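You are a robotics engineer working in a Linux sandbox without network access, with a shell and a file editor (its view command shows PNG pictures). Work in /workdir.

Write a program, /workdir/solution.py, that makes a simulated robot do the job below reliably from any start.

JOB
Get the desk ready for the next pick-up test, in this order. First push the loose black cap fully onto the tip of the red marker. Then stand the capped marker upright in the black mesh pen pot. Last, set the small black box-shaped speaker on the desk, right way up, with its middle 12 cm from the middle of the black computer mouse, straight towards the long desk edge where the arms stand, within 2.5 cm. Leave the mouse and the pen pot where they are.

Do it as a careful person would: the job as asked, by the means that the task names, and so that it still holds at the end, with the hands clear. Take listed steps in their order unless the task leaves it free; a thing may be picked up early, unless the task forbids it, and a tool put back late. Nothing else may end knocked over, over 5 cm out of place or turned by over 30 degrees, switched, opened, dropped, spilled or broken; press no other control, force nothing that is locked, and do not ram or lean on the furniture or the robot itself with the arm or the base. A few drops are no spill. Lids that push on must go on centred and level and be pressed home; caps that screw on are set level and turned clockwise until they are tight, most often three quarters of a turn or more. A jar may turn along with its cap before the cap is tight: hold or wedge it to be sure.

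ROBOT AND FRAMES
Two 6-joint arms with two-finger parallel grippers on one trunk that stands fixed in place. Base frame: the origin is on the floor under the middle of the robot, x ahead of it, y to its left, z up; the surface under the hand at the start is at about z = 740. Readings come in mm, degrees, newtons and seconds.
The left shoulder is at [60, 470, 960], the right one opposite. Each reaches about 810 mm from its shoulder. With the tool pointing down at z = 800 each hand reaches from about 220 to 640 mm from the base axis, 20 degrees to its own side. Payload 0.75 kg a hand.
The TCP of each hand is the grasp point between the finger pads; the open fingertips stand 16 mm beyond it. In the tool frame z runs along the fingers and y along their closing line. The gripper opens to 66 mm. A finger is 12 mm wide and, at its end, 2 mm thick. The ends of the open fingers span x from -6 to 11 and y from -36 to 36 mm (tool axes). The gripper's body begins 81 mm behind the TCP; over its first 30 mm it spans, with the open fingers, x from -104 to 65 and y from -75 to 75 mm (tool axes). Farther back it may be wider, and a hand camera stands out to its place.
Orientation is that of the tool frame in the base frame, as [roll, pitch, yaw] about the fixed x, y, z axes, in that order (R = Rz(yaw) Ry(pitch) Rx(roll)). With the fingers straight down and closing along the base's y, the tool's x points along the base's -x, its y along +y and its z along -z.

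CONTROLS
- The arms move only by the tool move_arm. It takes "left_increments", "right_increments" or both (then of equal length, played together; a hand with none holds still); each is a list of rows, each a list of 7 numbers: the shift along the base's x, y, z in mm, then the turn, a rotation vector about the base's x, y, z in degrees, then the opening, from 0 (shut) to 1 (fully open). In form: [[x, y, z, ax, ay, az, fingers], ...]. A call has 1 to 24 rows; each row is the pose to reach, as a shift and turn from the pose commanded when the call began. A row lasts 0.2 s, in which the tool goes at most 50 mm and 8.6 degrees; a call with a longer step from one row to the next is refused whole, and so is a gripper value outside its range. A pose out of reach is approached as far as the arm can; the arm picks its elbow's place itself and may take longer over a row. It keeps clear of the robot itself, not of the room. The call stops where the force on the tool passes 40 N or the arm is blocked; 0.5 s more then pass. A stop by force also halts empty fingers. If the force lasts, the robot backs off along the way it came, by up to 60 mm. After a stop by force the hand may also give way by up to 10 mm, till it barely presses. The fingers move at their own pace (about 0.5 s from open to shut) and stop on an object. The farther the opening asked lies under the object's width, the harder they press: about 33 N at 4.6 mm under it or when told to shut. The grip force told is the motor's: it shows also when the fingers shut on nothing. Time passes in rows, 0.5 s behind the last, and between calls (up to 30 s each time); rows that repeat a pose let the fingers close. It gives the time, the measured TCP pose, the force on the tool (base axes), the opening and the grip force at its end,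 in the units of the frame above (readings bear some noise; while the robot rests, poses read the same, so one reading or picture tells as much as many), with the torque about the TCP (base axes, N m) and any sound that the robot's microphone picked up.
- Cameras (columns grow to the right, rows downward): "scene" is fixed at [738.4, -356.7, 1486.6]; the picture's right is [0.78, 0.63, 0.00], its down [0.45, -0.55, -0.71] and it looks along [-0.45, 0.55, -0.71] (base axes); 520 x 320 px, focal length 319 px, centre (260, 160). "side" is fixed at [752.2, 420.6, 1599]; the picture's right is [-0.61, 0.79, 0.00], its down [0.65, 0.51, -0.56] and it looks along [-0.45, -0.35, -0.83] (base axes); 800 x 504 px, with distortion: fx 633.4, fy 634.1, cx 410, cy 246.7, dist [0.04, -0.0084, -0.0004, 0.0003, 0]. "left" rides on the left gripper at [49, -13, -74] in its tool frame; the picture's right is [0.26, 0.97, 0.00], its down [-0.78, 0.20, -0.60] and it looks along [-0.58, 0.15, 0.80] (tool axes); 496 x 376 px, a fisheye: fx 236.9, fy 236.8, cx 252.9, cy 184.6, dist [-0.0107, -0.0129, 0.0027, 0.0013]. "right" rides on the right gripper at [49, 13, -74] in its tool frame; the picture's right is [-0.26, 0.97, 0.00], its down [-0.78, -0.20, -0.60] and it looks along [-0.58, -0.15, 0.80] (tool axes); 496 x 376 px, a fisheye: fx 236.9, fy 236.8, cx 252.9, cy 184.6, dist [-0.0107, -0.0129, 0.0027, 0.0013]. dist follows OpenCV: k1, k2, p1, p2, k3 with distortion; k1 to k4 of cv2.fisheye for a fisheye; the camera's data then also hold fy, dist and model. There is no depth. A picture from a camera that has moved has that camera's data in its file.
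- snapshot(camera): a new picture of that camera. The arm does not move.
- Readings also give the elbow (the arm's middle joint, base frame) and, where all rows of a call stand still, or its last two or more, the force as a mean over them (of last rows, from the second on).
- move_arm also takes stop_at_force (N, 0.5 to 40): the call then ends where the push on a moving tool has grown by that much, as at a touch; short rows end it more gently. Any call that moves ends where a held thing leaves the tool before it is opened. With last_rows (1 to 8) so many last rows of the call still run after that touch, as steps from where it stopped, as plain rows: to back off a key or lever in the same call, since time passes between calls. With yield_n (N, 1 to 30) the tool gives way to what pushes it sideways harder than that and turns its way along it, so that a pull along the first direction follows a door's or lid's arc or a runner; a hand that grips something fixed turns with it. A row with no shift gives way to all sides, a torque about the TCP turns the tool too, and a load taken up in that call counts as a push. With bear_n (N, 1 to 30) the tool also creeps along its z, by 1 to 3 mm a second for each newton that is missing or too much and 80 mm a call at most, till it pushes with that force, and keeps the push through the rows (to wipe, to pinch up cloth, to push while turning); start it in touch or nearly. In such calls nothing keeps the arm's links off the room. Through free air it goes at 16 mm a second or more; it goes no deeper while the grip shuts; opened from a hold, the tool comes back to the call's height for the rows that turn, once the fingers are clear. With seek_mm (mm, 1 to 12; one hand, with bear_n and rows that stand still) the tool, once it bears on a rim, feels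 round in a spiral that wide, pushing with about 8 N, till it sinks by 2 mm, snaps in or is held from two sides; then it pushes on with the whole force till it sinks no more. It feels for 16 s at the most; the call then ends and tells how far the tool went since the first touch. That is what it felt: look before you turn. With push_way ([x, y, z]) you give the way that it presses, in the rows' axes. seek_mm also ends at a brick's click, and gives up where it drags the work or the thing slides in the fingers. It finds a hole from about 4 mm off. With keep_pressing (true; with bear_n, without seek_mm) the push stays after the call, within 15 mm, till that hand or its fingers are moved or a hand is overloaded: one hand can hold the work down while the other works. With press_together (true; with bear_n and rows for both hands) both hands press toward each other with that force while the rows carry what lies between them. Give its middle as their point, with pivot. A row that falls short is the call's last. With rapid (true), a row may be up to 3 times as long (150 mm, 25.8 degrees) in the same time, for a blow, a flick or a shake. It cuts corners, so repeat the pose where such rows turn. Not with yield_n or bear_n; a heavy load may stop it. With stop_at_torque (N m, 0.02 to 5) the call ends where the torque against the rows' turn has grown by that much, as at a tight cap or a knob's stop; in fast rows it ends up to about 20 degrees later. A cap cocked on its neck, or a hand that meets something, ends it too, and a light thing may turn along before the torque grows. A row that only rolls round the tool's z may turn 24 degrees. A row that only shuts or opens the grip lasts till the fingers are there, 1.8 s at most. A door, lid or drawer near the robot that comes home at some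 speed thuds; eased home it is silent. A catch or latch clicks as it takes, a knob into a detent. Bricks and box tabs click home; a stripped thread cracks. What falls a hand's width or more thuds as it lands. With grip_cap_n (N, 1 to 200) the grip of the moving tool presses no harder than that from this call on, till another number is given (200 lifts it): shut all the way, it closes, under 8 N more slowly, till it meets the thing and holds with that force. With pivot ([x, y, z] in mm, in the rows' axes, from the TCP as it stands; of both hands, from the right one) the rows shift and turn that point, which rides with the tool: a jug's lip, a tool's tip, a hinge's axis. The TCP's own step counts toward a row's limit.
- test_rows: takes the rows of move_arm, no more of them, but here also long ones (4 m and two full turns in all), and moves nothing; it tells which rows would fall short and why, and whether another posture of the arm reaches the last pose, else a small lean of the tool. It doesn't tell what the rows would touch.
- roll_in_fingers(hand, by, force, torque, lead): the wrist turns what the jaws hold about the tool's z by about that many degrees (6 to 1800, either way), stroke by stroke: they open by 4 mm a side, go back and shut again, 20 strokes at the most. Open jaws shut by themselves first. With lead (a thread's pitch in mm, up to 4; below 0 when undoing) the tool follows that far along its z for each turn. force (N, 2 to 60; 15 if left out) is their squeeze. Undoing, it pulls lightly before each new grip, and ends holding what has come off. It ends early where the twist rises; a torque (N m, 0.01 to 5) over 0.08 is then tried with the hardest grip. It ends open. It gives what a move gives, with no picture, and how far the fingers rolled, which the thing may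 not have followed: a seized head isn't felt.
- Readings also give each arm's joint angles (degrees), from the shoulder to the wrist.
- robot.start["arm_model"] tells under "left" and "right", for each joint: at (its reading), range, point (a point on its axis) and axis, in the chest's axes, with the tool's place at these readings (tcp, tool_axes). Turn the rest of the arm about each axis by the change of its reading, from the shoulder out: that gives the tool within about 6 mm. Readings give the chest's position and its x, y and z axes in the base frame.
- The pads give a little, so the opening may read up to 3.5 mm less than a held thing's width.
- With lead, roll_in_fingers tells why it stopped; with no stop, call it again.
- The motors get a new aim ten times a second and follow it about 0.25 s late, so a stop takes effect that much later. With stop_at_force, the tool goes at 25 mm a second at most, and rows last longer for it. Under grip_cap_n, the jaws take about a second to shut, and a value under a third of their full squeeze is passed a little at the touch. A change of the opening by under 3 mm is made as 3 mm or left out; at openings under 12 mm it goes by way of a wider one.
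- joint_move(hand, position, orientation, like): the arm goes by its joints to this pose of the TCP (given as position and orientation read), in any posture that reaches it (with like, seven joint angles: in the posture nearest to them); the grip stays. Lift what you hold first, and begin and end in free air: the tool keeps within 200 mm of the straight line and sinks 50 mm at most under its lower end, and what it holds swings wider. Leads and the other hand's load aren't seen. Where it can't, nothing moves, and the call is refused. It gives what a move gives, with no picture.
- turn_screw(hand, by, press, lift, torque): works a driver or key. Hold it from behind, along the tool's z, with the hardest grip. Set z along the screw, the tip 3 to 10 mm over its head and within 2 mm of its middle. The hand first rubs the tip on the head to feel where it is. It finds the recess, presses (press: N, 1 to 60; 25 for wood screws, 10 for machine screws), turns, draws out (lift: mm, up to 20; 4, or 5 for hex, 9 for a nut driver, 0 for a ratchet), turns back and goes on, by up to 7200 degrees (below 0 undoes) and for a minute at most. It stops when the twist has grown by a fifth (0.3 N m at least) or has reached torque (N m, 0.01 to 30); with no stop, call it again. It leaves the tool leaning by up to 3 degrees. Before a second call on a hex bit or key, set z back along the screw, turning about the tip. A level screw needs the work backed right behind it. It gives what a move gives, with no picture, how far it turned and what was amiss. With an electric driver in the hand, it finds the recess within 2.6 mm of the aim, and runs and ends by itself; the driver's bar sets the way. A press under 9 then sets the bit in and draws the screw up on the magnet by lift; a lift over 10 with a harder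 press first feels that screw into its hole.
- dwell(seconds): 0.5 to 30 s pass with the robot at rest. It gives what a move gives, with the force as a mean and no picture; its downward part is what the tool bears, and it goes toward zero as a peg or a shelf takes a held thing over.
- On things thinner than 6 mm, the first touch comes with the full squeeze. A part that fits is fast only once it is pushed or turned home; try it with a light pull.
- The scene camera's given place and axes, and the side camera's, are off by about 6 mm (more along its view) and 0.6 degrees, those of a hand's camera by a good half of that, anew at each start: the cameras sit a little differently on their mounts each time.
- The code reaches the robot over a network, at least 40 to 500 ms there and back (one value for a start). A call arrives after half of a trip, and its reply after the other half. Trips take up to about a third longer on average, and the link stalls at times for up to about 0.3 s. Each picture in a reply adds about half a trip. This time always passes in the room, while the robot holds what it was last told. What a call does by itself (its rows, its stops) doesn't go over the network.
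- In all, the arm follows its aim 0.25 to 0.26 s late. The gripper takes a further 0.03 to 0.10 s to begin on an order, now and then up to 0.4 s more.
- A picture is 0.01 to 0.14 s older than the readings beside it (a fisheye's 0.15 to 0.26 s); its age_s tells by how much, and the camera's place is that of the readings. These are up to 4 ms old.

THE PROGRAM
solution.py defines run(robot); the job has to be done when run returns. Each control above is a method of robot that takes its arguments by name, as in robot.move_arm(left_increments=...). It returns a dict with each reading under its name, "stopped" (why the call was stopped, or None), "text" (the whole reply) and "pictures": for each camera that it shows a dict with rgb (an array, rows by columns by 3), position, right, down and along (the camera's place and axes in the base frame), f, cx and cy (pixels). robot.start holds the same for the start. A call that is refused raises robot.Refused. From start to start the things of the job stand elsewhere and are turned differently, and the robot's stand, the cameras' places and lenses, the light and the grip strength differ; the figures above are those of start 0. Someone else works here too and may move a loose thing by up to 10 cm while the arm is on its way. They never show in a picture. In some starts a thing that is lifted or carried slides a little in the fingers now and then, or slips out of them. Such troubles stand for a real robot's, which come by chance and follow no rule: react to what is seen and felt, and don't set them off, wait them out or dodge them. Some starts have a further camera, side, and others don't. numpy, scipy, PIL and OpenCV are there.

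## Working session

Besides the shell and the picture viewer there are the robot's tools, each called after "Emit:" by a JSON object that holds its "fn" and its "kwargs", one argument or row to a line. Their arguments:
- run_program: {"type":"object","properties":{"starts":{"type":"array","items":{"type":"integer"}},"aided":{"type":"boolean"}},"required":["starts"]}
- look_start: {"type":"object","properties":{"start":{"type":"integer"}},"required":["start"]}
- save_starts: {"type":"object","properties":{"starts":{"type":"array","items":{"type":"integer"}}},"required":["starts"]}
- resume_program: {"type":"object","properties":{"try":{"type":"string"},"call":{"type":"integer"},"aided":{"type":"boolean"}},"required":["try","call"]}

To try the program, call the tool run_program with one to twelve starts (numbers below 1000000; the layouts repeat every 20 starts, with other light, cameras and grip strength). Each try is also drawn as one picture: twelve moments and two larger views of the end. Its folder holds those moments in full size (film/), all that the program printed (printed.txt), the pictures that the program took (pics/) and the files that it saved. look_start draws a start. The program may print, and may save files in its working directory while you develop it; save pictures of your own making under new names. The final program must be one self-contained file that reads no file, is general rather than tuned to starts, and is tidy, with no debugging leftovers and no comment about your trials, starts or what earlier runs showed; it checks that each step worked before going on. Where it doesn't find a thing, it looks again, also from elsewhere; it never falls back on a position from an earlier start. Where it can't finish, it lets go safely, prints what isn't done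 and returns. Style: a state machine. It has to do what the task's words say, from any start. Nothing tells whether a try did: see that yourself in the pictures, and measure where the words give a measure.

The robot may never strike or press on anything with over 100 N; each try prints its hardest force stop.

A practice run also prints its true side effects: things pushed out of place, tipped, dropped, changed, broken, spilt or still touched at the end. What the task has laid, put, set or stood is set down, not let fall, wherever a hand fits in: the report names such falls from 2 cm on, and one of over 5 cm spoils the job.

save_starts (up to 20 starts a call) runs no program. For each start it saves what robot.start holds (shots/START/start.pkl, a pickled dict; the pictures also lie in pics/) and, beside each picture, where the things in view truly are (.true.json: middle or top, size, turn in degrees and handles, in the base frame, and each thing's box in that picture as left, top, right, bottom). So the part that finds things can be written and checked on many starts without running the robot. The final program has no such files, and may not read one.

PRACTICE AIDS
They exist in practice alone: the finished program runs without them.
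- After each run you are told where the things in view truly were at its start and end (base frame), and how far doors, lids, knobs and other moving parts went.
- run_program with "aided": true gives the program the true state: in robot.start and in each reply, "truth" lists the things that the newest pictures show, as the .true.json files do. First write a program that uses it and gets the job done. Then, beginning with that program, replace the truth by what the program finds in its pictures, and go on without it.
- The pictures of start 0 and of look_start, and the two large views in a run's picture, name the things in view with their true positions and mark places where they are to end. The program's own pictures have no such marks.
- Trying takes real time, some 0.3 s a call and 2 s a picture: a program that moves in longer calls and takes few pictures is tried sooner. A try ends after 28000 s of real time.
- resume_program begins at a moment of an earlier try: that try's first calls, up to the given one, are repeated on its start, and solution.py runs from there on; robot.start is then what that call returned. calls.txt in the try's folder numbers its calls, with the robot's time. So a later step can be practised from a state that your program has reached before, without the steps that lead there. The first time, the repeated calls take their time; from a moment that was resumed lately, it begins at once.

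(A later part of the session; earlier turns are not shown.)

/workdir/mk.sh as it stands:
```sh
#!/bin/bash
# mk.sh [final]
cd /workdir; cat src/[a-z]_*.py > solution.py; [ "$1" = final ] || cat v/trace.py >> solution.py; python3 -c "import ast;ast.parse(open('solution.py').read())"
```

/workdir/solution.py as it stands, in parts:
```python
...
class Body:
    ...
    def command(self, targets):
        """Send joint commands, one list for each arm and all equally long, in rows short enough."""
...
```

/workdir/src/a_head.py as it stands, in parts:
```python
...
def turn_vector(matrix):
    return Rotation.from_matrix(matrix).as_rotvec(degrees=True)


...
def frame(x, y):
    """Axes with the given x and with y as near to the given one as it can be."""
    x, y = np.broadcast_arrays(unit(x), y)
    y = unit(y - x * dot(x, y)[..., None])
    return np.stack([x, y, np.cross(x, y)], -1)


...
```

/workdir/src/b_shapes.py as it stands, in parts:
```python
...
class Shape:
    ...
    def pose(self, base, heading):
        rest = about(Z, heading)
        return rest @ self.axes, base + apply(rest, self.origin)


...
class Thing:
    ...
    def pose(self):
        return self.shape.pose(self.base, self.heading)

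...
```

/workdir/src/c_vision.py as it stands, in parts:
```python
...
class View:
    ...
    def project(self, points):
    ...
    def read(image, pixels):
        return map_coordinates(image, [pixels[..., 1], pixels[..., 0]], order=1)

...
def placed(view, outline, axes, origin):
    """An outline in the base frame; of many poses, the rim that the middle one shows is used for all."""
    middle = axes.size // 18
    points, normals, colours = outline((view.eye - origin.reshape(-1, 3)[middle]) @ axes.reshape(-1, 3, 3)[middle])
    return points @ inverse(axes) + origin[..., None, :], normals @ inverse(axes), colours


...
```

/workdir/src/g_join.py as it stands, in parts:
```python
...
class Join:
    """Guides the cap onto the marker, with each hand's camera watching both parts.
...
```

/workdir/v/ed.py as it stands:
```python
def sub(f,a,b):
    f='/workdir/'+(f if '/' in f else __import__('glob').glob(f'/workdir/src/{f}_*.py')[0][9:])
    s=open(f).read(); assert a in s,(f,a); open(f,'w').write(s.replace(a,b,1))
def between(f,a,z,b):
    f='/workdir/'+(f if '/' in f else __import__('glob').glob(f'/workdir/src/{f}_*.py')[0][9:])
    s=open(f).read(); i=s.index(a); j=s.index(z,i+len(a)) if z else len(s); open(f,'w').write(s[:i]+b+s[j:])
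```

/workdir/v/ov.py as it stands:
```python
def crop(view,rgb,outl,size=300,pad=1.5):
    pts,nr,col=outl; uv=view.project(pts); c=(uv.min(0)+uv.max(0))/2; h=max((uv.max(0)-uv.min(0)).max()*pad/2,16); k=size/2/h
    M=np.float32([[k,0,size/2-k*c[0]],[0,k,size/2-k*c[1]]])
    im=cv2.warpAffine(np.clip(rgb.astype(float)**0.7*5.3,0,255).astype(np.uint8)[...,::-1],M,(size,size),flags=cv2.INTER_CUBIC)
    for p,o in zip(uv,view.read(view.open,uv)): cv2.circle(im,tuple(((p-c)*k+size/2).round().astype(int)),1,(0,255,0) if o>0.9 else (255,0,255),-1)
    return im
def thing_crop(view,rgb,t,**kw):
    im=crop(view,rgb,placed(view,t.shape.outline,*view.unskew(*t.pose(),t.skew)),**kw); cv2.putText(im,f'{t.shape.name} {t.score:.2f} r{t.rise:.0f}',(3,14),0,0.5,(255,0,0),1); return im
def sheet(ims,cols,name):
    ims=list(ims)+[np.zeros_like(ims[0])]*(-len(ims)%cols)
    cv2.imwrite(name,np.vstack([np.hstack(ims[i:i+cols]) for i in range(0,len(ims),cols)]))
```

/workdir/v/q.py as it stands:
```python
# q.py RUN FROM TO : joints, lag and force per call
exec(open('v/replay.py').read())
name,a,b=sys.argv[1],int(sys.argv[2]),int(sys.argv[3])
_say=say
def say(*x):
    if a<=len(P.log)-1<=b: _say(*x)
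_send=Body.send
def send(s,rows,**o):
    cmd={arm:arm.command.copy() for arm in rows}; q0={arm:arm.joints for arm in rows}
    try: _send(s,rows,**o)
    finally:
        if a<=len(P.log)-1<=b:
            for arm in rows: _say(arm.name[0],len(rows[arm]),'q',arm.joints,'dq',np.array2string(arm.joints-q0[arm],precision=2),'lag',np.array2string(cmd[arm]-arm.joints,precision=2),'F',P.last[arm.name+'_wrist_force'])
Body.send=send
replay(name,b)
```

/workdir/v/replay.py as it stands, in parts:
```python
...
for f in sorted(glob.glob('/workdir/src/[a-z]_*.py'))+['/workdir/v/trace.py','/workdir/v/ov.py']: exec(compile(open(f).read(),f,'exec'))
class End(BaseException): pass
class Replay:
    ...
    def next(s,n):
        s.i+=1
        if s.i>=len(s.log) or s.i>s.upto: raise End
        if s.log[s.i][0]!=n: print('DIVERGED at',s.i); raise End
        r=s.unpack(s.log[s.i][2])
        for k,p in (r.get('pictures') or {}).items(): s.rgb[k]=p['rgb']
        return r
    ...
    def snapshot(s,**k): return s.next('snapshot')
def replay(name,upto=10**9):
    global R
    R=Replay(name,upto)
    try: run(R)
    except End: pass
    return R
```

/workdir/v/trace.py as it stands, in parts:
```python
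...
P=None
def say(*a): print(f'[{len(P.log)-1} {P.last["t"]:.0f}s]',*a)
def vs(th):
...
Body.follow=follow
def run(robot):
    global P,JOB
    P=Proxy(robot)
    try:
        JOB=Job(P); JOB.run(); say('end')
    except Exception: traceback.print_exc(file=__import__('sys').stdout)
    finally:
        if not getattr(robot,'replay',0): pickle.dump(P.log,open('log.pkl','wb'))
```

Emit:
{"fn": "run_program", "kwargs": {
  "starts": [3],
  "aided": true
}}

```text
start 3: the program ran to its end; ended at 273 s after 184 calls; force stops 0; side effects: none; picture: runs/012_start3/film.png
truly, at the start (base frame, mm): red marker middle [413.0, 0.0, 746.0], turned -90.0 degrees; pen pot middle [324.0, 212.0, 789.0], turned 33.0 degrees; small speaker middle [645.0, 99.0, 750.0], turned -97.0 degrees; desk top [595.0, -350.0, 740.0], turned -90.0 degrees; computer mouse middle [637.0, -137.0, 760.0], turned -89.0 degrees; red marker cap middle [500.0, -20.0, 765.0], turned -90.0 degrees
truly, at the end (base frame, mm): red marker middle [326.0, 189.0, 807.0], turned 99.0 degrees; pen pot middle [324.0, 212.0, 789.0], turned 33.0 degrees; small speaker middle [522.0, -138.0, 750.0], turned -138.0 degrees; desk top [595.0, -350.0, 740.0], turned -90.0 degrees; computer mouse middle [637.0, -137.0, 760.0], turned -89.0 degrees; red marker cap middle [326.0, 178.0, 856.0], turned -174.0 degrees; mouse mat middle [520.0, 320.0, 742.0], turned -87.0 degrees; small usb plug middle [592.0, -362.0, 772.0], turned -2.0 degrees; seventh lead plug middle [626.0, -438.0, 785.0], turned -92.0 degrees; eighth lead plug middle [619.0, -450.0, 785.0], turned -92.0 degrees; usb cable middle [665.0, -235.0, 747.0]; green circuit board middle [626.0, -443.0, 769.0], turned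 -92.0 degrees; menu mouse button middle [667.0, -149.0, 762.0], turned to -0.0 degrees (shut 0.0, open 2.0); main mouse button middle [663.0, -124.0, 763.0], turned to -0.0 degrees (shut 0.0, open 2.0); scroll wheel middle [668.0, -136.0, 761.0], turned to -0.0 degrees (shut 0.0, open 360.0); wide tape strip middle [551.0, -526.0, 740.0], turned -90.0 degrees
truly, parts that move: main mouse button turns from 0 (shut) to 2 (open) degrees: -0 at the start, -0 to -0 on the way, -0 at the end; scroll wheel turns from 0 (shut) to 360 (open) degrees: -0 at the start, -0 to -0 on the way, -0 at the end; menu mouse button turns from 0 (shut) to 2 (open) degrees: -0 at the start, -0 to -0 on the way, -0 at the end; back arrow key slides from 0 (shut) to 2 (open) mm: -0 at the start, -0 to -0 on the way, -0 at the end; second alt key slides from 0 (shut) to 2 (open) mm: -0 at the start, -0 to -0 on the way, -0 at the end; down arrow key slides from 0 (shut) to 2 (open) mm: -0 at the start, -0 to -0 on the way, -0 at the end; second ctrl key slides from 0 (shut) to 2 (open) mm: -0 at the start, -0 to -0 on the way, -0 at the end; forward arrow key slides from 0 (shut) to 2 (open) mm: -0 at the start, -0 to -0 on the way, -0 at the end
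14.0, 31.0]
[87 121s]    heard snap
[87 121s]    squeeze 12 [-37.5   0.3   0.4] [13.0, 27.0]
[88 123s]    squeeze 8 [-37.5   0.7   0.4] [8.0, 7.0]
[89 124s]    squeeze 0 [-37.8   0.2   0.4] [4.0, 4.0]
[91 124s]    look 0.18 0.62 0.81 0.61 off [-37.    0.    0.4] true d -38 dp [2.6 8.1 0.8] sk [ 1.3  0.4 -0.5 -0.4  0.2  2.5]
[93 128s]    hold before [0.3 0.3 7.1] [-57.5   0.5 -81.8]
[94 128s]    hold [-0.6  0.8  7.9] [-58.3   1.3 -81.2]
[94 128s] == stand_marker
[97 142s]    hold before [-0.6  0.8  7.9] [-58.3   1.3 -81.2]
[98 142s]    hold [0.4 0.1 8.8] [-58.    1.  -81.4]
[99 142s]    close pot [329. 221.] h0 s0.56 e[5. 9.] z-5 skew [1.1 0.3 3.9]
[104 148s]    close pot [324. 217.] h0 s0.59 e[-0.  5.] z-2 skew [2.3 0.6 3.1]
[106 151s]    touch -2.4 [4.3, -0.7, 13.0]
[109 155s] == survey
[115 162s]    mou [ 640. -138.] h2 s1.70 e[ 3. -1.] | pot [328. 210.] h0 s0.86 e[ 4. -2.] | spe [648.  98.] h85 s1.75 e[ 3. -1.] | mar [322.  59.] h267 s0.24 e[  -4. -130.]
[115 162s]    red_in True
[115 162s] == take speaker left 11.8 (-10, 5, -24, 20, -35, -43) ['right']
[118 175s]    close spe [646.  97.] h82 s0.53 e[ 1. -2.] z-1 skew [-0.7  1.1  3.9]
[121 177s]    close None
fetch_speaker: the speaker is not where it was
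[121 177s] == recover
[122 179s] == survey
[128 186s]    mou [ 641. -138.] h2 s1.79 e[ 4. -1.] | pot [328. 210.] h0 s0.87 e[ 4. -2.] | spe [648.  98.] h85 s1.79 e[ 3. -1.] | mar [321.  59.] h267 s0.24 e[  -5. -130.]
[128 186s]    red_in True
[128 186s] == take speaker left 11.8 (-10, 5, -24, 20, -35, -43) ['right']
[131 198s]    close spe [646.  96.] h84 s0.53 e[ 1. -3.] z-1 skew [-1.8  1.4  4.5]
[133 200s]    close spe [652.  94.] h80 s0.44 e[ 7. -5.] z-5 skew [-2.  -3.6  5.5]
[139 208s]    touch 7.9 [-26.5, 18.1, 16.4]
[141 210s]    fingers left 0 45.3
[146 219s]    touch 0.5 [-3.9, 5.3, 11.5]
[150 229s] == take speaker right 0.1 (-10,) []
[152 234s]    close spe [410. -28.] h83 s0.82 e[ 5. -4.] z-1 skew [-0.4 -1.3 -1.2]
[154 235s]    close spe [407. -25.] h84 s0.78 e[ 2. -1.] z-1 skew [ 0.6 -0.4 -1.4]
[162 245s]    touch 0.7 [-10.0, -10.5, 9.3]
[164 247s]    fingers right 0 32.2
[165 248s] == place_speaker
[170 252s]    mou [ 640. -138.] h2 s0.81 e[ 3. -1.]
[175 261s]    touch 3.0 [4.5, 3.4, 4.9]
[178 265s] == survey
[184 272s]    mou [ 641. -138.] h2 s1.83 e[ 4. -1.] | pot [328. 211.] h-0 s0.86 e[ 4. -1.] | spe [ 527. -139.] h42 s1.46 e[ 5. -1.] | mar [322.  59.] h267 s0.24 e[  -4. -130.]
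[184 272s]    red_in True
The desk is ready.
[184 272s] end
```

```bash
cd /workdir; python3 v/q.py 012 46 86 | cut -c1-190; python3 v/q.py 012 132 144 | cut -c1-190
```

```text
Traceback (most recent call last):
  File "/workdir/v/q.py", line 15, in <module>
    replay(name,b)
    ~~~~~~^^^^^^^^
  File "<string>", line 25, in replay
  File "<string>", line 9, in __init__
FileNotFoundError: [Errno 2] No such file or directory: '/workdir/runs/012_start3/log.pkl'
Traceback (most recent call last):
  File "/workdir/v/q.py", line 15, in <module>
    replay(name,b)
    ~~~~~~^^^^^^^^
  File "<string>", line 25, in replay
  File "<string>", line 9, in __init__
FileNotFoundError: [Errno 2] No such file or directory: '/workdir/runs/012_start3/log.pkl'
```

```bash
cd /workdir; sed -i "s/if not getattr(robot,'replay',0):/if type(robot).__name__!='Replay':/" v/trace.py; ./mk.sh; grep -n "look\|push\|slid" runs/012_start3/printed.txt | cut -c1-120
```

```text
12:[42 80s]    look 0.65 0.79 0.42 0.00 off [38.3  6.1  1.3] true d 45 dp [ 2.3  0.6 -3.8] sk [0.7 0.1 0.5 0.5 0.  0.3]
13:[45 82s]    look 0.65 0.75 0.58 0.09 off [25.9  4.6  0.5] true d 27 dp [ 3.   6.5 -0.9] sk [0.3 0.1 0.7 0.3 0.1 1. ]
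14:[48 84s]    look 0.65 0.74 0.59 0.37 off [21.4  2.4  1.7] true d 21 dp [ 3.1  7.1 -1.1] sk [ 0.4  0.  -0.  -0.   0.2 
15:[52 88s]    look 0.65 0.79 0.70 0.58 off [10.1  1.5  1.9] true d 9 dp [ 3.   7.6 -0.1] sk [ 1.   0.2 -0.5 -0.3  0.1  
16:[60 95s]    look 0.64 0.77 0.73 0.54 off [1.9 0.3 0.6] true d 1 dp [ 2.5  7.5 -0.1] sk [ 1.1  0.2 -0.5 -0.4  0.2  2.7
17:[68 102s]    look 0.53 0.78 0.76 0.58 off [-10.    1.9   1. ] true d -11 dp [2.8 7.4 0.5] sk [ 1.3  0.3 -0.6 -0.3  0.
18:[76 108s]    look 0.53 0.78 0.73 0.57 off [-10.    1.3   0.4] true d -10 dp [2.4 7.3 0.7] sk [ 1.4  0.5 -0.7 -0.4  0.
19:[84 115s]    look 0.53 0.78 0.68 0.57 off [-9.7  0.9  0.5] true d -10 dp [2.5 7.4 0.8] sk [ 1.4  0.5 -0.8 -0.4  0.2  
20:[85 118s]    push [-24.9   1.    0.3] [-19.0, 11.9, 6.0]
21:[85 118s]    slid [-24.9   1.    0.3]
27:[91 124s]    look 0.18 0.62 0.81 0.61 off [-37.    0.    0.4] true d -38 dp [2.6 8.1 0.8] sk [ 1.3  0.4 -0.5 -0.4  0.
```

Emit:
{"fn": "run_program", "kwargs": {
  "starts": [17],
  "aided": true
}}

```text
start 17: the program ran to its end; ended at 562 s after 292 calls; force stops 0; side effects: red marker/cap is still touched; picture: runs/013_start17/film.png
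truly, at the start (base frame, mm): red marker middle [413.0, -50.0, 746.0], turned -90.0 degrees; pen pot middle [284.0, 133.0, 789.0], turned -39.0 degrees; small speaker middle [640.0, 74.0, 750.0], turned -74.0 degrees; desk top [595.0, -400.0, 740.0], turned -90.0 degrees; computer mouse middle [615.0, -205.0, 760.0], turned -89.0 degrees; red marker cap middle [500.0, -70.0, 765.0], turned -90.0 degrees; mouse mat middle [520.0, 270.0, 742.0], turned -87.0 degrees
truly, at the end (base frame, mm): red marker middle [470.0, 127.0, 746.0], turned 147.0 degrees; pen pot middle [284.0, 133.0, 789.0], turned -39.0 degrees; small speaker middle [640.0, 74.0, 750.0], turned -74.0 degrees; desk top [595.0, -400.0, 740.0], turned -90.0 degrees; computer mouse middle [615.0, -205.0, 760.0], turned -89.0 degrees; red marker cap middle [464.0, -84.0, 765.0], turned 41.0 degrees; main mouse button middle [641.0, -192.0, 763.0], turned to -0.0 degrees (shut 0.0, open 2.0); scroll wheel middle [646.0, -204.0, 761.0], turned to -0.0 degrees (shut 0.0, open 360.0); menu mouse button middle [645.0, -217.0, 762.0], turned to -0.0 degrees (shut 0.0, open 2.0); usb cable middle [665.0, -285.0, 747.0]; small usb plug middle [592.0, -412.0, 772.0], turned -2.0 degrees; back arrow key middle [820.0, -101.0, 760.0], slid to -0.0 (shut 0.0, open 2.0); down arrow key middle [820.0, -120.0, 760.0], slid to -0.0 (shut 0.0, open 2.0); forward arrow key middle [821.0, -139.0, 760.0], slid to -0.0 (shut 0.0, open 2.0); second ctrl key middle [825.0, -82.0, 760.0], slid to -0.0 (shut 0.0, open 2.0); second alt key middle [825.0, -63.0, 760.0], slid to -0.0 (shut 0.0, open 2.0)
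truly, parts that move: main mouse button turns from 0 (shut) to 2 (open) degrees: -0 at the start, -0 to -0 on the way, -0 at the end; scroll wheel turns from 0 (shut) to 360 (open) degrees: -0 at the start, -0 to -0 on the way, -0 at the end; menu mouse button turns from 0 (shut) to 2 (open) degrees: -0 at the start, -0 to -0 on the way, -0 at the end; back arrow key slides from 0 (shut) to 2 (open) mm: -0 at the start, -0 to -0 on the way, -0 at the end; second alt key slides from 0 (shut) to 2 (open) mm: -0 at the start, -0 to -0 on the way, -0 at the end; down arrow key slides from 0 (shut) to 2 (open) mm: -0 at the start, -0 to -0 on the way, -0 at the end; space key slides from 0 (shut) to 2 (open) mm: -0 at the start, -0 to -0 on the way, -0 at the end; board power socket slides from 0 (shut) to 0 (open) mm: 0 at the start, 0 to 0 on the way, 0 at the end
1.] | pot [284. 135.] h-0 s0.20 e[-0.  2.] | spe [643.  76.] h105 s1.18 e[3. 2.]
[265 490s] == cap_marker
[274 519s]    look 0.60 0.72 0.03 0.26 off [13.4 24.   9.8] true d 30 dp [-19.7  15.   -1.6] sk [-0.8  0.4  3.7  1.3  0.7  0.1]
[278 524s]    look 0.60 0.71 0.00 -0.03 off [17.5  3.7  0.5] true d 37 dp [-19.7  15.   -1.6] sk [-0.7  0.4  3.7  1.3  0.6  0.1]
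cap_marker: the hand cameras do not show both the cap and the marker
[278 524s] == give_up
[284 542s]    push [320.4  50.6  56.4] [6.6, 4.1, -7.5]
[284 542s]    touch 3.9 [-12.9, 9.0, 15.9]
[285 544s]    push [322.2  46.7  56.5] [7.0, 2.5, -6.3]
Traceback (most recent call last):
  File "solution.py", line 1617, in run
    JOB=Job(P); JOB.run(); say('end')
                ~~~~~~~^^
  File "solution.py", line 1280, in run
    state = state()
  File "solution.py", line 1590, in g
    r=f(self,*a,**k)
  File "solution.py", line 1408, in give_up
    step(arm)
    ~~~~^^^^^
  File "solution.py", line 1518, in put_aside
    self.set_down(arm, pose)
    ~~~~~~~~~~~~~^^^^^^^^^^^
  File "solution.py", line 1525, in set_down
    self.let_go(arm, pose, GRIPS[shape].opening)
    ~~~~~~~~~~~^^^^^^^^^^^^^^^^^^^^^^^^^^^^^^^^^
  File "solution.py", line 1531, in let_go
    height = body.touch_down(arm, pose.position, axes)
  File "solution.py", line 1590, in g
    r=f(self,*a,**k)
  File "solution.py", line 749, in touch_down
    self.glide(arm, position - depth * Z, axes, step=6, free=False)
    ~~~~~~~~~~^^^^^^^^^^^^^^^^^^^^^^^^^^^^^^^^^^^^^^^^^^^^^^^^^^^^^
  File "solution.py", line 697, in glide
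    self.follow({arm: path}, free)
    ~~~~~~~~~~~^^^^^^^^^^^^^^^^^^^
  File "solution.py", line 1611, in follow
    if not free and JOB.join: say('   push',np.array(JOB.join.offset()),P.last[JOB.join.hands[1].name+'_wrist_force'])
                                                     ~~~~~~~~~~~~~~~^^
  File "solution.py", line 1140, in offset
    (axes, tip), (cap_axes, mouth) = self.part(0, self.values), self.part(1, self.values)
                                     ~~~~~~~~~^^^^^^^^^^^^^^^^
  File "solution.py", line 1130, in part
    (axes, position), (held_axes, origin) = self.hand(k, values), self.in_fingers(k, values)
                                                                  ~~~~~~~~~~~~~~~^^^^^^^^^^^
  File "solution.py", line 1126, in in_fingers
    return self.hands[k].held.moved(values[..., 5 * k:5 * k + 5])
           ^^^^^^^^^^^^^^^^^^^^^^^^
AttributeError: 'NoneType' object has no attribute 'moved'
```

```bash
cd /workdir; grep -v "mou \[\|== surv\|== rec" runs/013_start17/printed.txt | head -48| cut -c1-150
```

```text
[0 0s] == take marker right 0.3 (28,) []
[4 18s]    close mar [422. -59.] h-1 s0.96 e[ 9. -9.] z-3 skew [ 0.9 -6.3  0.8]
[6 20s]    close None
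fetch_parts: the marker is not where it was
[13 32s] == take marker right 7.6 (0, 15, -15, 30, -30, -42) ['left']
[17 51s]    close mar [505. -24.] h2 s0.93 e[ 5. -5.] z-0 skew [ 1.5 -5.6  1.4]
[19 53s]    close mar [505. -26.] h2 s0.96 e[ 5. -7.] z-4 skew [ 1.8 -5.9  1.7]
[28 66s]    touch 0.9 [-4.9, -5.3, 9.6]
[30 69s]    fingers right 0 10.5
[37 80s]    touch -1.0 [-5.7, -6.4, 9.1]
[42 96s] == take marker left 0.7 (28,) []
[45 102s]    close mar [439.  39.] h22 s0.93 e[6. 2.] z-2 skew [ 0.5 -4.9 -1.4]
[47 105s]    close mar [436.  39.] h22 s0.97 e[3. 2.] z-6 skew [ 0.  -4.  -1.5]
[52 113s]    touch 4.2 [-15.5, 23.3, 15.9]
[54 116s]    fingers left 0 10.5
[55 117s] == take cap right 0.8 (-35,) []
[58 128s]    close cap [501. -80.] h0 s0.93 e[  1. -10.] z-4 skew [-1.1 -3.   2.8]
[60 131s]    close cap [499. -82.] h0 s0.97 e[ -1. -12.] z-5 skew [-0.6 -0.9  2.8]
[68 142s]    fingers right 0 11.9
[69 144s] == cap_marker
[78 167s]    look 0.66 0.65 0.37 0.00 off [39.6  6.6  3.5] true d 30 dp [ 0.7 -0.6 -1.3] sk [-0.3  0.   0.5 -0.1 -0.2 -0.6]
[81 170s]    look 0.66 0.62 0.57 0.28 off [12.4  7.3  1.7] true d 13 dp [-0.5  6.9 -8.7] sk [-1.7 -0.8  0.2  0.4  0.3  0.7]
[86 176s]    look 0.66 0.65 0.53 0.25 off [22.4  2.   0.6] true d 22 dp [-0.4  6.2 -7.8] sk [-1.5 -1.3 -0.  -0.1 -0.2  0.6]
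[90 180s]    look 0.67 0.52 0.55 0.25 off [10.2  1.7  1. ] true d 9 dp [-0.3  6.4 -8. ] sk [-1.7 -1.4  0.   0.1 -0.1  0.6]
[98 190s]    look 0.61 0.63 0.50 0.22 off [2.9 0.9 0.2] true d 3 dp [-0.4  6.7 -7. ] sk [-1.9 -1.3  0.1 -0.  -0.2  0.6]
[106 199s]    look 0.52 0.55 0.39 0.15 off [-10.5   0.9   0.2] true d -12 dp [-0.3  7.1 -6.7] sk [-2.  -1.3  0.1 -0.2 -0.4  0.7]
[114 208s]    look 0.54 0.64 0.40 0.15 off [-10.1   0.6   0.3] true d -11 dp [-0.3  7.  -6.7] sk [-1.9 -1.2  0.2 -0.2 -0.4  0.7]
[115 212s]    push [-13.3   2.7   1. ] [-14.6, -18.3, 3.1]
[116 218s]    push [-13.4   3.2   1. ] [-13.3, -14.3, 1.6]
[117 223s]    push [-13.5   6.2   1.4] [-6.1, -11.4, 2.6]
[118 229s]    push [-13.8   5.8   1. ] [-16.2, -19.0, 0.5]
cap_marker: the cap catches on the marker
[128 253s] == cap_marker
[138 283s]    look 0.60 0.69 0.33 0.08 off [31.3 14.7  6.6] true d 26 dp [-1.8  1.3 -4.3] sk [-1.4 -0.   0.7  0.4 -0.2 -0.3]
[142 287s]    look 0.63 0.70 0.55 0.33 off [16.3  5.2  2.5] true d 13 dp [ 1.6  4.2 -5.4] sk [-1.8 -0.3  0.4  1.3 -1.5  2.4]
[146 291s]    look 0.65 0.68 0.54 0.28 off [19.8  0.8  1.1] true d 18 dp [ 1.7  4.1 -4.4] sk [-2.2 -1.   0.1  1.2 -2.   2.4]
[150 296s]    look 0.65 0.63 0.54 0.48 off [8.4 0.6 1.5] true d 5 dp [ 1.5  5.  -4.5] sk [-2.4 -1.2  0.   1.1 -1.9  2.5]
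[156 302s]    look 0.62 0.66 0.48 0.40 off [0.6 1.4 1.4] true d -2 dp [ 2.1  5.5 -4.5] sk [-2.5 -1.3  0.1  1.1 -1.7  2.7]
[160 306s]    look 0.59 0.67 0.51 0.40 off [0.8 0.4 1.2] true d -0 dp [ 2.1  5.6 -4.3] sk [-2.4 -1.4  0.   1.1 -1.7  2.7]
[167 314s]    look 0.48 0.67 0.39 0.46 off [-11.6   0.8   0.2] true d -13 dp [ 2.2  6.1 -3.9] sk [-2.6 -1.5  0.   0.9 -1.6  2.8]
[175 324s]    look 0.51 0.70 0.39 0.49 off [-11.8   2.8   0.5] true d -12 dp [ 2.2  6.4 -3.6] sk [-2.4 -1.6  0.1  0.9 -1.5  2.8]
[183 333s]    look 0.48 0.69 0.38 0.46 off [-12.7   2.6   0.2] true d -14 dp [ 2.3  6.2 -3.9] sk [-2.4 -1.7  0.   0.8 -1.5  2.8]
[191 342s]    look 0.50 0.71 0.42 0.43 off [-10.    1.    0.4] true d -10 dp [ 2.1  6.4 -3.8] sk [-2.4 -1.6  0.   0.9 -1.4  2.8]
[192 345s]    push [-14.4   2.8   1. ] [-7.9, -14.4, 5.3]
[193 351s]    push [-14.4   3.4   1.5] [-6.6, -11.2, 2.5]
[194 357s]    push [-14.3   3.6   1. ] [-1.7, -8.5, 6.4]
[195 363s]    push [-14.3   3.8   1.2] [-12.6, -17.8, 3.7]
cap_marker: the cap catches on the marker
```

```bash
cd /workdir; cat > v/jl.py <<'E'
# jl.py RUN FROM TO [size]: overlays of join looks
exec(open('v/replay.py').read())
def say(*x): pass
ims=[]; a,b=int(sys.argv[2]),int(sys.argv[3])
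_s=Join.sights
def sights(s):
    s.last=_s(s); s.before=s.values; return s.last
Join.sights=sights
_l=Join.look
def look(s,*x,**k):
    r=_l(s,*x,**k)
    if a<=R.i<=b:
        for k,idx in((0,(0,3)),(1,(1,2))):
            rgb=R.rgb[s.hands[k].name]; v=s.last[idx[0]].view; K=1.6
            im=cv2.resize(np.clip(rgb.astype(float)**0.7*5.3,0,255).astype(np.uint8)[...,::-1],None,fx=K,fy=K,interpolation=cv2.INTER_CUBIC)
            m=cv2.resize(v.open,im.shape[1::-1])<0.5; im[m]=(im[m]*0.7+[60,0,0]).astype(np.uint8)
            for i in idx:
                for vals,col in((s.before,(0,255,255)),(s.values,(0,255,0))):
                    for p in v.project(placed(v,s.last[i].outline,*s.last[i].pose(vals))[0]): cv2.circle(im,tuple(((p+.5)*K-.5).round().astype(int)),1,col,-1)
            im=im[:400,190:610].copy(); cv2.putText(im,f'{R.i} {s.hands[k].name} {r[idx[0]]:.2f} {r[idx[1]]:.2f}',(3,390),0,0.5,(255,255,255),1); ims.append(im)
    return r
Join.look=look
replay(sys.argv[1],b); sheet(ims[:6],min(len(ims),4) if len(ims)<5 else 3,'v/a.png')
E
python3 v/jl.py 013 30 52 > /dev/null
```

```text
Traceback (most recent call last):
  File "/workdir/v/jl.py", line 23, in <module>
    replay(sys.argv[1],b); sheet(ims[:6],min(len(ims),4) if len(ims)<5 else 3,'v/a.png')
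                           ~~~~~^^^^^^^^^^^^^^^^^^^^^^^^^^^^^^^^^^^^^^^^^^^^^^^^^^^^^^^^
  File "/workdir/v/ov.py", line 10, in sheet
    ims=list(ims)+[np.zeros_like(ims[0])]*(-len(ims)%cols)
                                 ~~~^^^
IndexError: list index out of range
```

View /workdir/v/a.png

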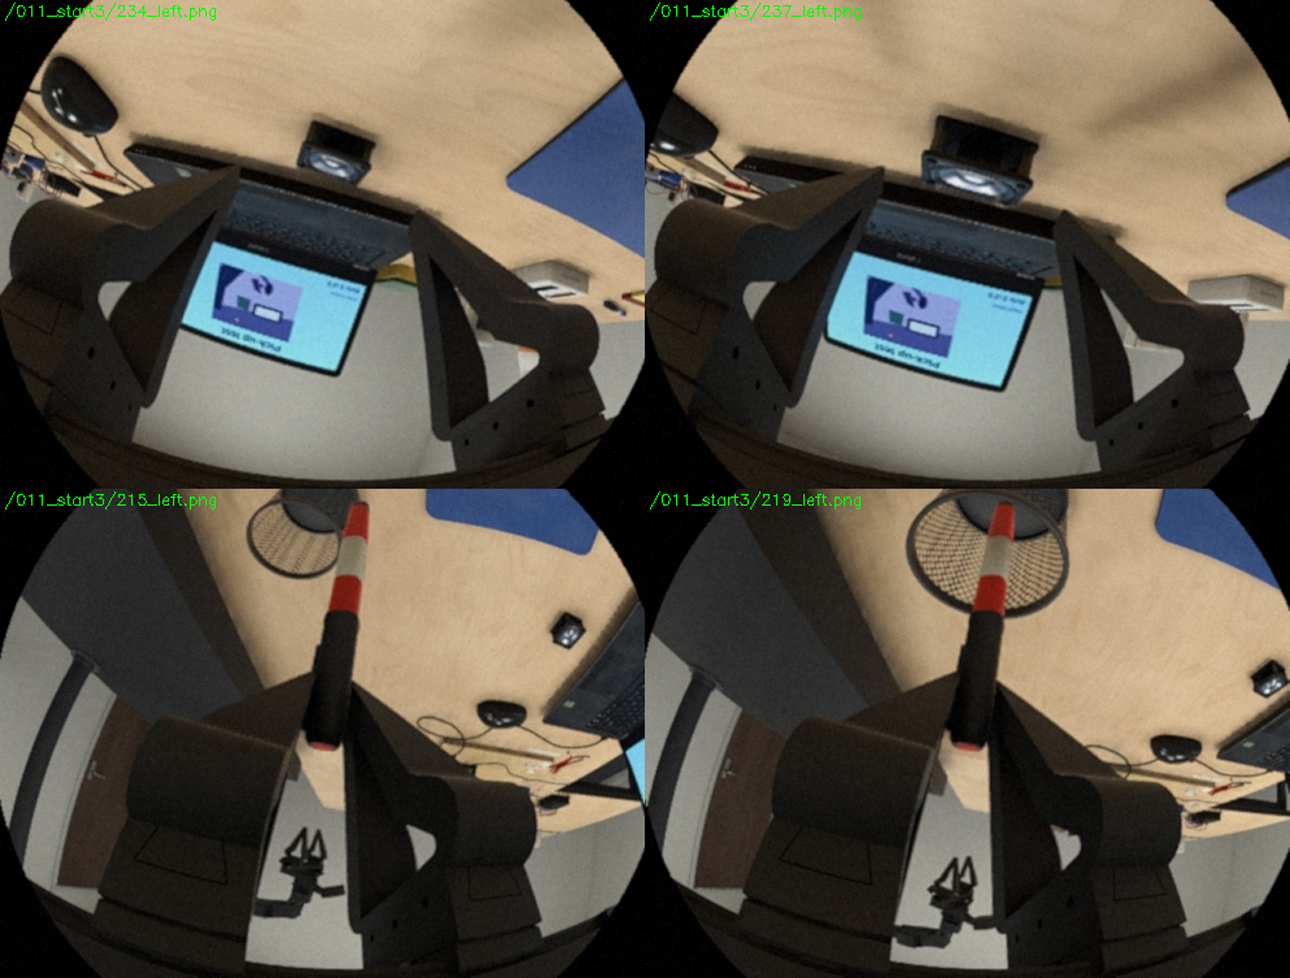

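```bash
cd /workdir; python3 v/q.py 013 90 118 | cut -c1-170; python3 - <<'E'
exec(open('/workdir/v/ed.py').read())
sub('v/jl.py',"a,b=int(sys.argv[2]),int(sys.argv[3])","want=[int(x) for x in sys.argv[2:]]; b=max(want)")
sub('v/jl.py',"if a<=R.i<=b:","if R.i in want:")
E
python3 v/jl.py 013 78 90 114 > /dev/null
```

```text
fetch_parts: the marker is not where it was
[90 180s]    look 0.67 0.52 0.55 0.25 off [10.2  1.7  1. ] true d 9 dp [-0.3  6.4 -8. ] sk [-1.7 -1.4  0.   0.1 -0.1  0.6]
[91 183s] r 3 q [33.6 41.2 67.4 39.9 64.9 67.7] dq [ 1.1   0.3   0.01 -0.74 -1.42  1.15] lag [ 0.21  1.12 -2.22  0.21  0.67 -0.18] F [-18.2, -12.8, 0.1]
[92 184s] r 2 q [33.6 41.2 67.3 39.9 65.1 67.8] dq [ 0.01 -0.01 -0.03  0.04  0.16  0.05] lag [-0.24  1.14 -2.19  0.85  1.09 -0.8 ] F [-17.6, -10.4, -0.1]
[93 186s] r 2 q [33.5 41.3 67.2 40.4 65.  67. ] dq [-0.11  0.09 -0.16  0.49 -0.03 -0.75] lag [-0.24  1.04 -2.03  0.58  1.17 -0.36] F [-1.9, -1.8, 2.6]
[94 187s] r 2 q [33.5 41.3 67.1 39.8 65.3 67.9] dq [-0.01  0.03 -0.08 -0.6   0.31  0.84] lag [-0.25  1.01 -1.96  0.62  1.12 -0.55] F [-12.1, -5.9, 1.3]
[95 188s] r 2 q [33.5 41.3 67.1 40.3 65.6 67.2] dq [-0.01 -0.02  0.02  0.52  0.3  -0.66] lag [-0.24  1.03 -1.98  0.7   0.82 -0.44] F [-18.3, -10.4, -0.5]
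[96 190s] r 2 q [33.6 41.3 67.1 39.7 65.1 67.8] dq [ 0.09 -0.   -0.04 -0.6  -0.55  0.57] lag [-0.02  1.03 -1.94  0.75  0.69 -0.47] F [-12.4, -9.6, 0.9]
[98 190s]    look 0.61 0.63 0.50 0.22 off [2.9 0.9 0.2] true d 3 dp [-0.4  6.7 -7. ] sk [-1.9 -1.3  0.1 -0.  -0.2  0.6]
[99 192s] r 3 q [34.9 41.8 67.2 39.9 64.1 68.4] dq [ 1.29  0.45  0.07  0.18 -1.    0.6 ] lag [-0.01  1.1  -0.91  1.25  0.35 -0.69] F [-0.6, 0.0, 4.2]
[100 194s] r 2 q [34.9 41.8 67.6 40.  63.4 68.3] dq [ 0.01  0.04  0.41  0.08 -0.66 -0.08] lag [ 0.04  1.06 -1.32  0.53  0.88 -0.37] F [5.0, 2.3, 4.9]
[101 195s] r 2 q [34.8 41.8 67.5 40.4 63.6 68.1] dq [-0.1   0.05 -0.02  0.41  0.18 -0.16] lag [-0.37  1.01 -1.3   1.06  1.4  -0.99] F [2.8, 3.3, 2.6]
[102 196s] r 2 q [34.6 41.9 67.6 40.9 64.2 67.5] dq [-0.17  0.02  0.08  0.49  0.61 -0.65] lag [-0.36  1.   -1.38  0.92  1.   -0.86] F [-4.1, -1.9, 1.8]
[103 198s] r 2 q [34.7 41.8 66.8 40.  64.2 68.4] dq [ 0.09 -0.01 -0.81 -0.87 -0.05  0.96] lag [ 0.02  1.01 -1.75  0.69  0.49 -0.91] F [-17.0, -12.3, 0.6]
[104 199s] r 2 q [34.9 41.9 67.3 40.1 63.9 67.8] dq [ 0.16  0.03  0.46  0.11 -0.3  -0.63] lag [-0.05  0.98 -0.96  0.95  0.61 -0.73] F [7.2, 3.4, 4.9]
[106 199s]    look 0.52 0.55 0.39 0.15 off [-10.5   0.9   0.2] true d -12 dp [-0.3  7.1 -6.7] sk [-2.  -1.3  0.1 -0.2 -0.4  0.7]
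[107 202s] r 2 q [34.8 41.9 67.8 40.5 63.6 67.6] dq [-0.09  0.03  0.48  0.41 -0.31 -0.22] lag [-0.35 -1.04 -1.06  0.77  0.58 -0.68] F [18.9, 13.2, -3.5]
[108 203s] r 2 q [34.6 41.9 67.8 40.6 63.6 67.4] dq [-0.17 -0.03  0.02  0.04  0.08 -0.22] lag [-0.38 -1.01 -1.07  1.23  0.9  -1.02] F [5.2, 4.6, -4.0]
[109 204s] r 2 q [34.5 41.8 67.8 41.4 63.5 66.8] dq [-0.13 -0.07  0.06  0.8  -0.12 -0.61] lag [-0.25 -0.94 -1.13  0.81  0.63 -0.67] F [15.8, 11.7, -2.3]
[110 206s] r 2 q [34.7 41.9 67.7 40.5 63.6 67.5] dq [ 0.19  0.07 -0.16 -0.89  0.04  0.73] lag [ 0.03 -1.01 -0.97  0.85  0.55 -0.77] F [8.0, 4.9, -4.1]
[111 207s] r 2 q [34.7 41.8 67.7 40.7 63.8 67.3] dq [ 0.04 -0.06  0.02  0.19  0.26 -0.21] lag [-0.02 -0.95 -0.99  1.21  0.72 -0.96] F [7.1, 4.8, -4.1]
[112 208s] r 2 q [34.7 41.8 68.  40.9 63.2 67.1] dq [ 0.02 -0.07  0.27  0.18 -0.66 -0.21] lag [-0.03 -0.88 -1.26  0.62  0.76 -0.39] F [13.9, 7.7, -2.5]
[114 208s]    look 0.54 0.64 0.40 0.15 off [-10.1   0.6   0.3] true d -11 dp [-0.3  7.  -6.7] sk [-1.9 -1.2  0.2 -0.2 -0.4  0.7]
[115 212s] r 7 q [35.5 42.1 67.7 40.6 61.7 68. ] dq [ 0.73  0.32 -0.26 -0.3  -1.44  0.91] lag [ 1.08  1.41 -2.    1.02  0.79 -0.22] F [-14.6, -18.3, 3.1]
[115 212s]    push [-13.3   2.7   1. ] [-14.6, -18.3, 3.1]
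[116 218s] r 24 q [35.5 42.7 67.4 40.8 61.4 67.5] dq [ 0.08  0.62 -0.27  0.22 -0.31 -0.48] lag [ 0.77  1.4  -2.22  0.91  1.17 -0.05] F [-13.3, -14.3, 1.6]
[116 218s]    push [-13.4   3.2   1. ] [-13.3, -14.3, 1.6]
[117 223s] r 24 q [35.5 43.  67.8 41.  60.5 67.1] dq [-0.07  0.29  0.35  0.26 -0.88 -0.43] lag [ 0.91  1.25 -2.1   1.36  1.41 -0.34] F [-6.1, -11.4, 2.6]
[117 223s]    push [-13.5   6.2   1.4] [-6.1, -11.4, 2.6]
[118 229s] r 24 q [35.5 42.9 68.  41.1 60.7 66.8] dq [ 0.04 -0.04  0.18  0.02  0.15 -0.3 ] lag [ 1.22  1.33 -2.31  1.28  1.2  -0.13] F [-16.2, -19.0, 0.5]
[118 229s]    push [-13.8   5.8   1. ] [-16.2, -19.0, 0.5]
cap_marker: the cap catches on the marker
[118 229s] == recover
[118 229s] r 6 q [35.5 42.9 68.  41.1 60.7 66.8] dq [0. 0. 0. 0. 0. 0.] lag [-4.93 -2.58 -2.33  0.1   5.4  -2.95] F [-16.2, -19.0, 0.5]
```

View /workdir/v/a.png

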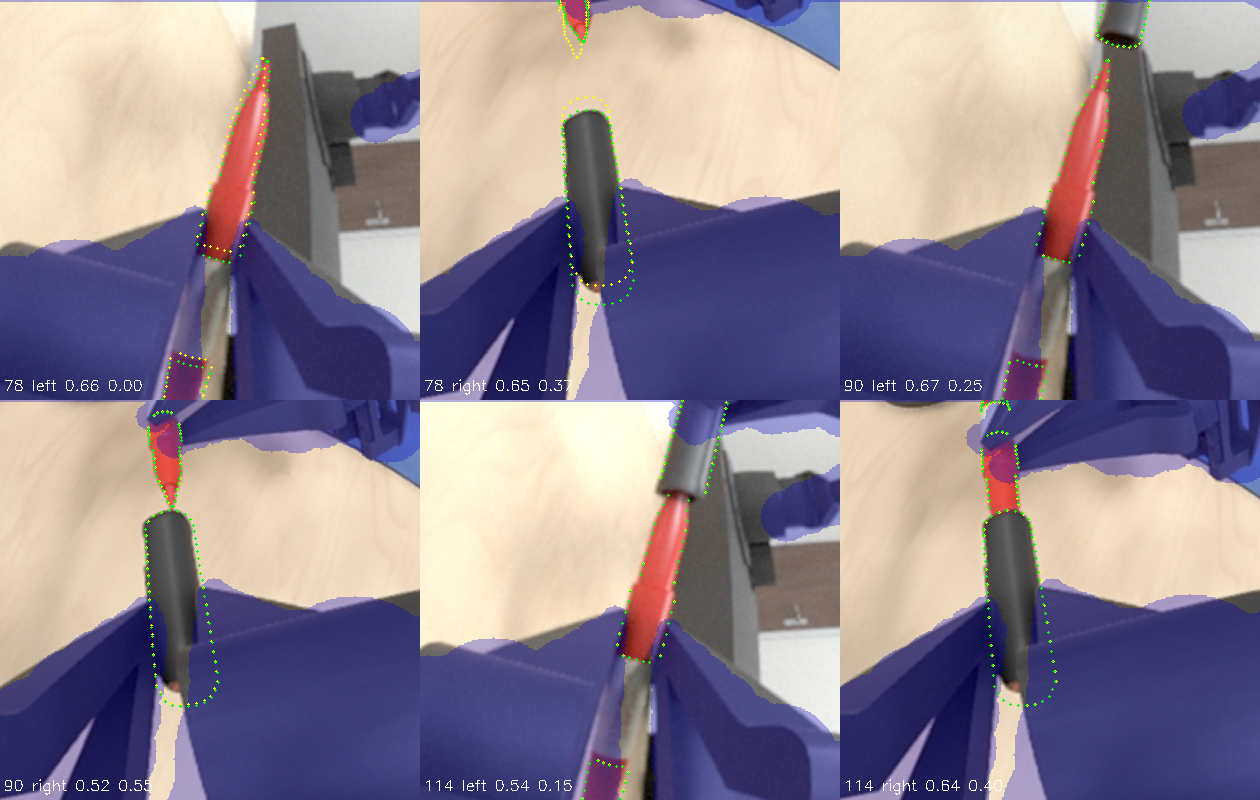

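```bash
cd /workdir; cat > v/t6.py <<'E'
exec(open('v/replay.py').read())
L=pickle.load(open('runs/013_start17/log.pkl','rb')); last=L[0][2]; ref={}
for i,(n,k,r) in enumerate(L[:200]):
    if n=='move_arm': last=r
    for c,p in (r.get('pictures') or {}).items():
        if c in('left','right'):
            A=Rotation.from_euler('xyz',last[c+'_orientation'],degrees=True).as_matrix(); C=frame(p['right'],np.array(p['down']))
            m=A.T@C; pos=A.T@(np.array(p['position'])-last[c+'_position']); ref.setdefault(c,m)
            if i==0 or 76<i<116: print(i,n,c,pos,np.array2string(turn_vector(m@ref[c].T),precision=2),p['age_s'])
print([ (i,r['right_joint angles']) for i,(n,k,r) in enumerate(L) if 90<i<97])
print([ (i,np.round(k['right_increments'],2).tolist()) for i,(n,k,r) in enumerate(L) if 91<i<95])
E
python3 v/t6.py
```

```text
0 start right [ 49.5  12.9 -72.7] [-0.  0. -0.] 0.227
0 start left [ 48.3 -12.9 -73.6] [ 0.  0. -0.] 0.167
77 snapshot left [ 48.6 -13.3 -74.3] [ 0.02 -0.04 -0.  ] 0.17
78 snapshot right [ 48.4  12.3 -73. ] [ 0.01 -0.01  0.02] 0.207
80 snapshot left [ 48.6 -13.5 -74.5] [-0.02 -0.02 -0.  ] 0.169
81 snapshot right [ 48.3  11.7 -72.8] [ 0.01  0.04 -0.02] 0.216
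85 snapshot left [ 48.5 -13.3 -74.1] [ 0.08  0.02 -0.04] 0.172
86 snapshot right [ 48.5  12.2 -72.7] [-0.1  -0.03 -0.01] 0.229
89 snapshot left [ 48.5 -13.2 -74.1] [-0.02 -0.05  0.  ] 0.167
90 snapshot right [ 48.3  11.4 -72. ] [ 0.06 -0.01  0.06] 0.234
97 snapshot left [ 48.5 -13.2 -74.2] [ 0.03 -0.02 -0.02] 0.178
98 snapshot right [ 48.1  11.9 -72.8] [-0.    0.    0.02] 0.205
105 snapshot left [ 48.4 -13.3 -74. ] [ 0.02 -0.01 -0.01] 0.18
106 snapshot right [ 48.3  11.4 -72.2] [0.09 0.02 0.07] 0.237
113 snapshot left [ 48.4 -13.1 -74.2] [0.1  0.04 0.01] 0.165
114 snapshot right [ 48.4  11.8 -73. ] [ 0.04 -0.01  0.06] 0.212
[(91, [33.6, 41.3, 0.0, 67.3, 39.9, 64.9, 67.7]), (92, [33.6, 41.3, 0.0, 67.2, 40.0, 65.1, 67.7]), (93, [33.5, 41.4, 0.0, 67.2, 40.5, 65.0, 66.9]), (94, [33.5, 41.4, 0.0, 67.1, 39.8, 65.3, 67.8]), (95, [33.5, 41.4, 0.0, 67.1, 40.4, 65.6, 67.1]), (96, [33.6, 41.4, 0.0, 67.0, 39.8, 65.1, 67.7])]
[(92, [[0.69, -2.13, 1.3, 0.49, 0.45, 0.16, 0.0], [0.69, -2.13, 1.3, 0.49, 0.45, 0.16, 0.0]]), (93, [[0.45, -0.38, 0.42, 0.21, -0.03, 0.1, 0.0], [0.45, -0.38, 0.42, 0.21, -0.03, 0.1, 0.0]]), (94, [[-0.24, -1.75, -1.13, -0.63, 0.28, -0.2, 0.0], [-0.24, -1.75, -1.13, -0.63, 0.28, -0.2, 0.0]])]
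```

```bash
cd /workdir; python3 - <<'E'
exec(open('v/ed.py').read())
s=open('v/replay.py').read()
i=s.index('class End'); j=s.index('def replay(')
cls=s[i:j]; open('v/replay.py','w').write(s[:i]+s[j:])
sub('v/trace.py','def run(robot):\n    global P,JOB\n','import glob\n'+cls+'''class Resumed:
    def __init__(s,robot,name,n): s.robot=robot; s.old=Replay(name); s.n=n; s.start=s.old.start; s.Refused=robot.Refused
    def call(s,n,k):
        global QUIET
        QUIET=s.old.i<s.n-1
        return s.old.next(n) if s.old.i<s.n else getattr(s.robot,n)(**k)
    def move_arm(s,**k): return s.call('move_arm',k)
    def snapshot(s,**k): return s.call('snapshot',k)
RESUME=None; QUIET=False
def run(robot):
    global P,JOB
    if RESUME: robot=Resumed(robot,*RESUME)
''')
sub('v/trace.py',"def say(*a): print(","def say(*a): QUIET or print(")
sub('v/trace.py',"if not free and JOB.join:","if not free and JOB.join and all(a.held for a in s.arms):")
E
cat > dev/x1.py <<'E'
RESUME=('013',90)
_l=Join.look
def look(s,*a,**k):
    r=_l(s,*a,**k)
    if len(P.log)-1<90: return r
    b=s.body; C=s.hands[1]
    b.command({C:[C.command+[-2,0,0,0,0,0]]*2})
    for j,st in((0,.1),(1,.3),(2,.2),(3,.15),(4,.15)):
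        q0=C.joints.copy(); c0=C.command.copy(); out=[]; oth=[]
        for k in list(range(-1,-11,-1))+list(range(-9,1)):
            b.command({C:[c0+st*k*np.eye(6)[j]]}); out.append(C.joints[j]-q0[j])
        print(j,'step',st,'lag0 %.2f'%(c0-q0)[j],' '.join('%.2f'%x for x in out),'| others',np.array2string(C.joints-q0,precision=2))
    q0=C.joints.copy()
    b.command({C:[C.command+[-1,-3,2,2,2,2]]})
    for k in range(5):
        print(np.array2string(C.command-C.joints,precision=2),P.last['right_wrist_force']); b.command({C:[C.command]})
    raise Exception('done')
Join.look=look
E
./mk.sh; cat dev/x1.py >> solution.py
```

```text
(no output)
```

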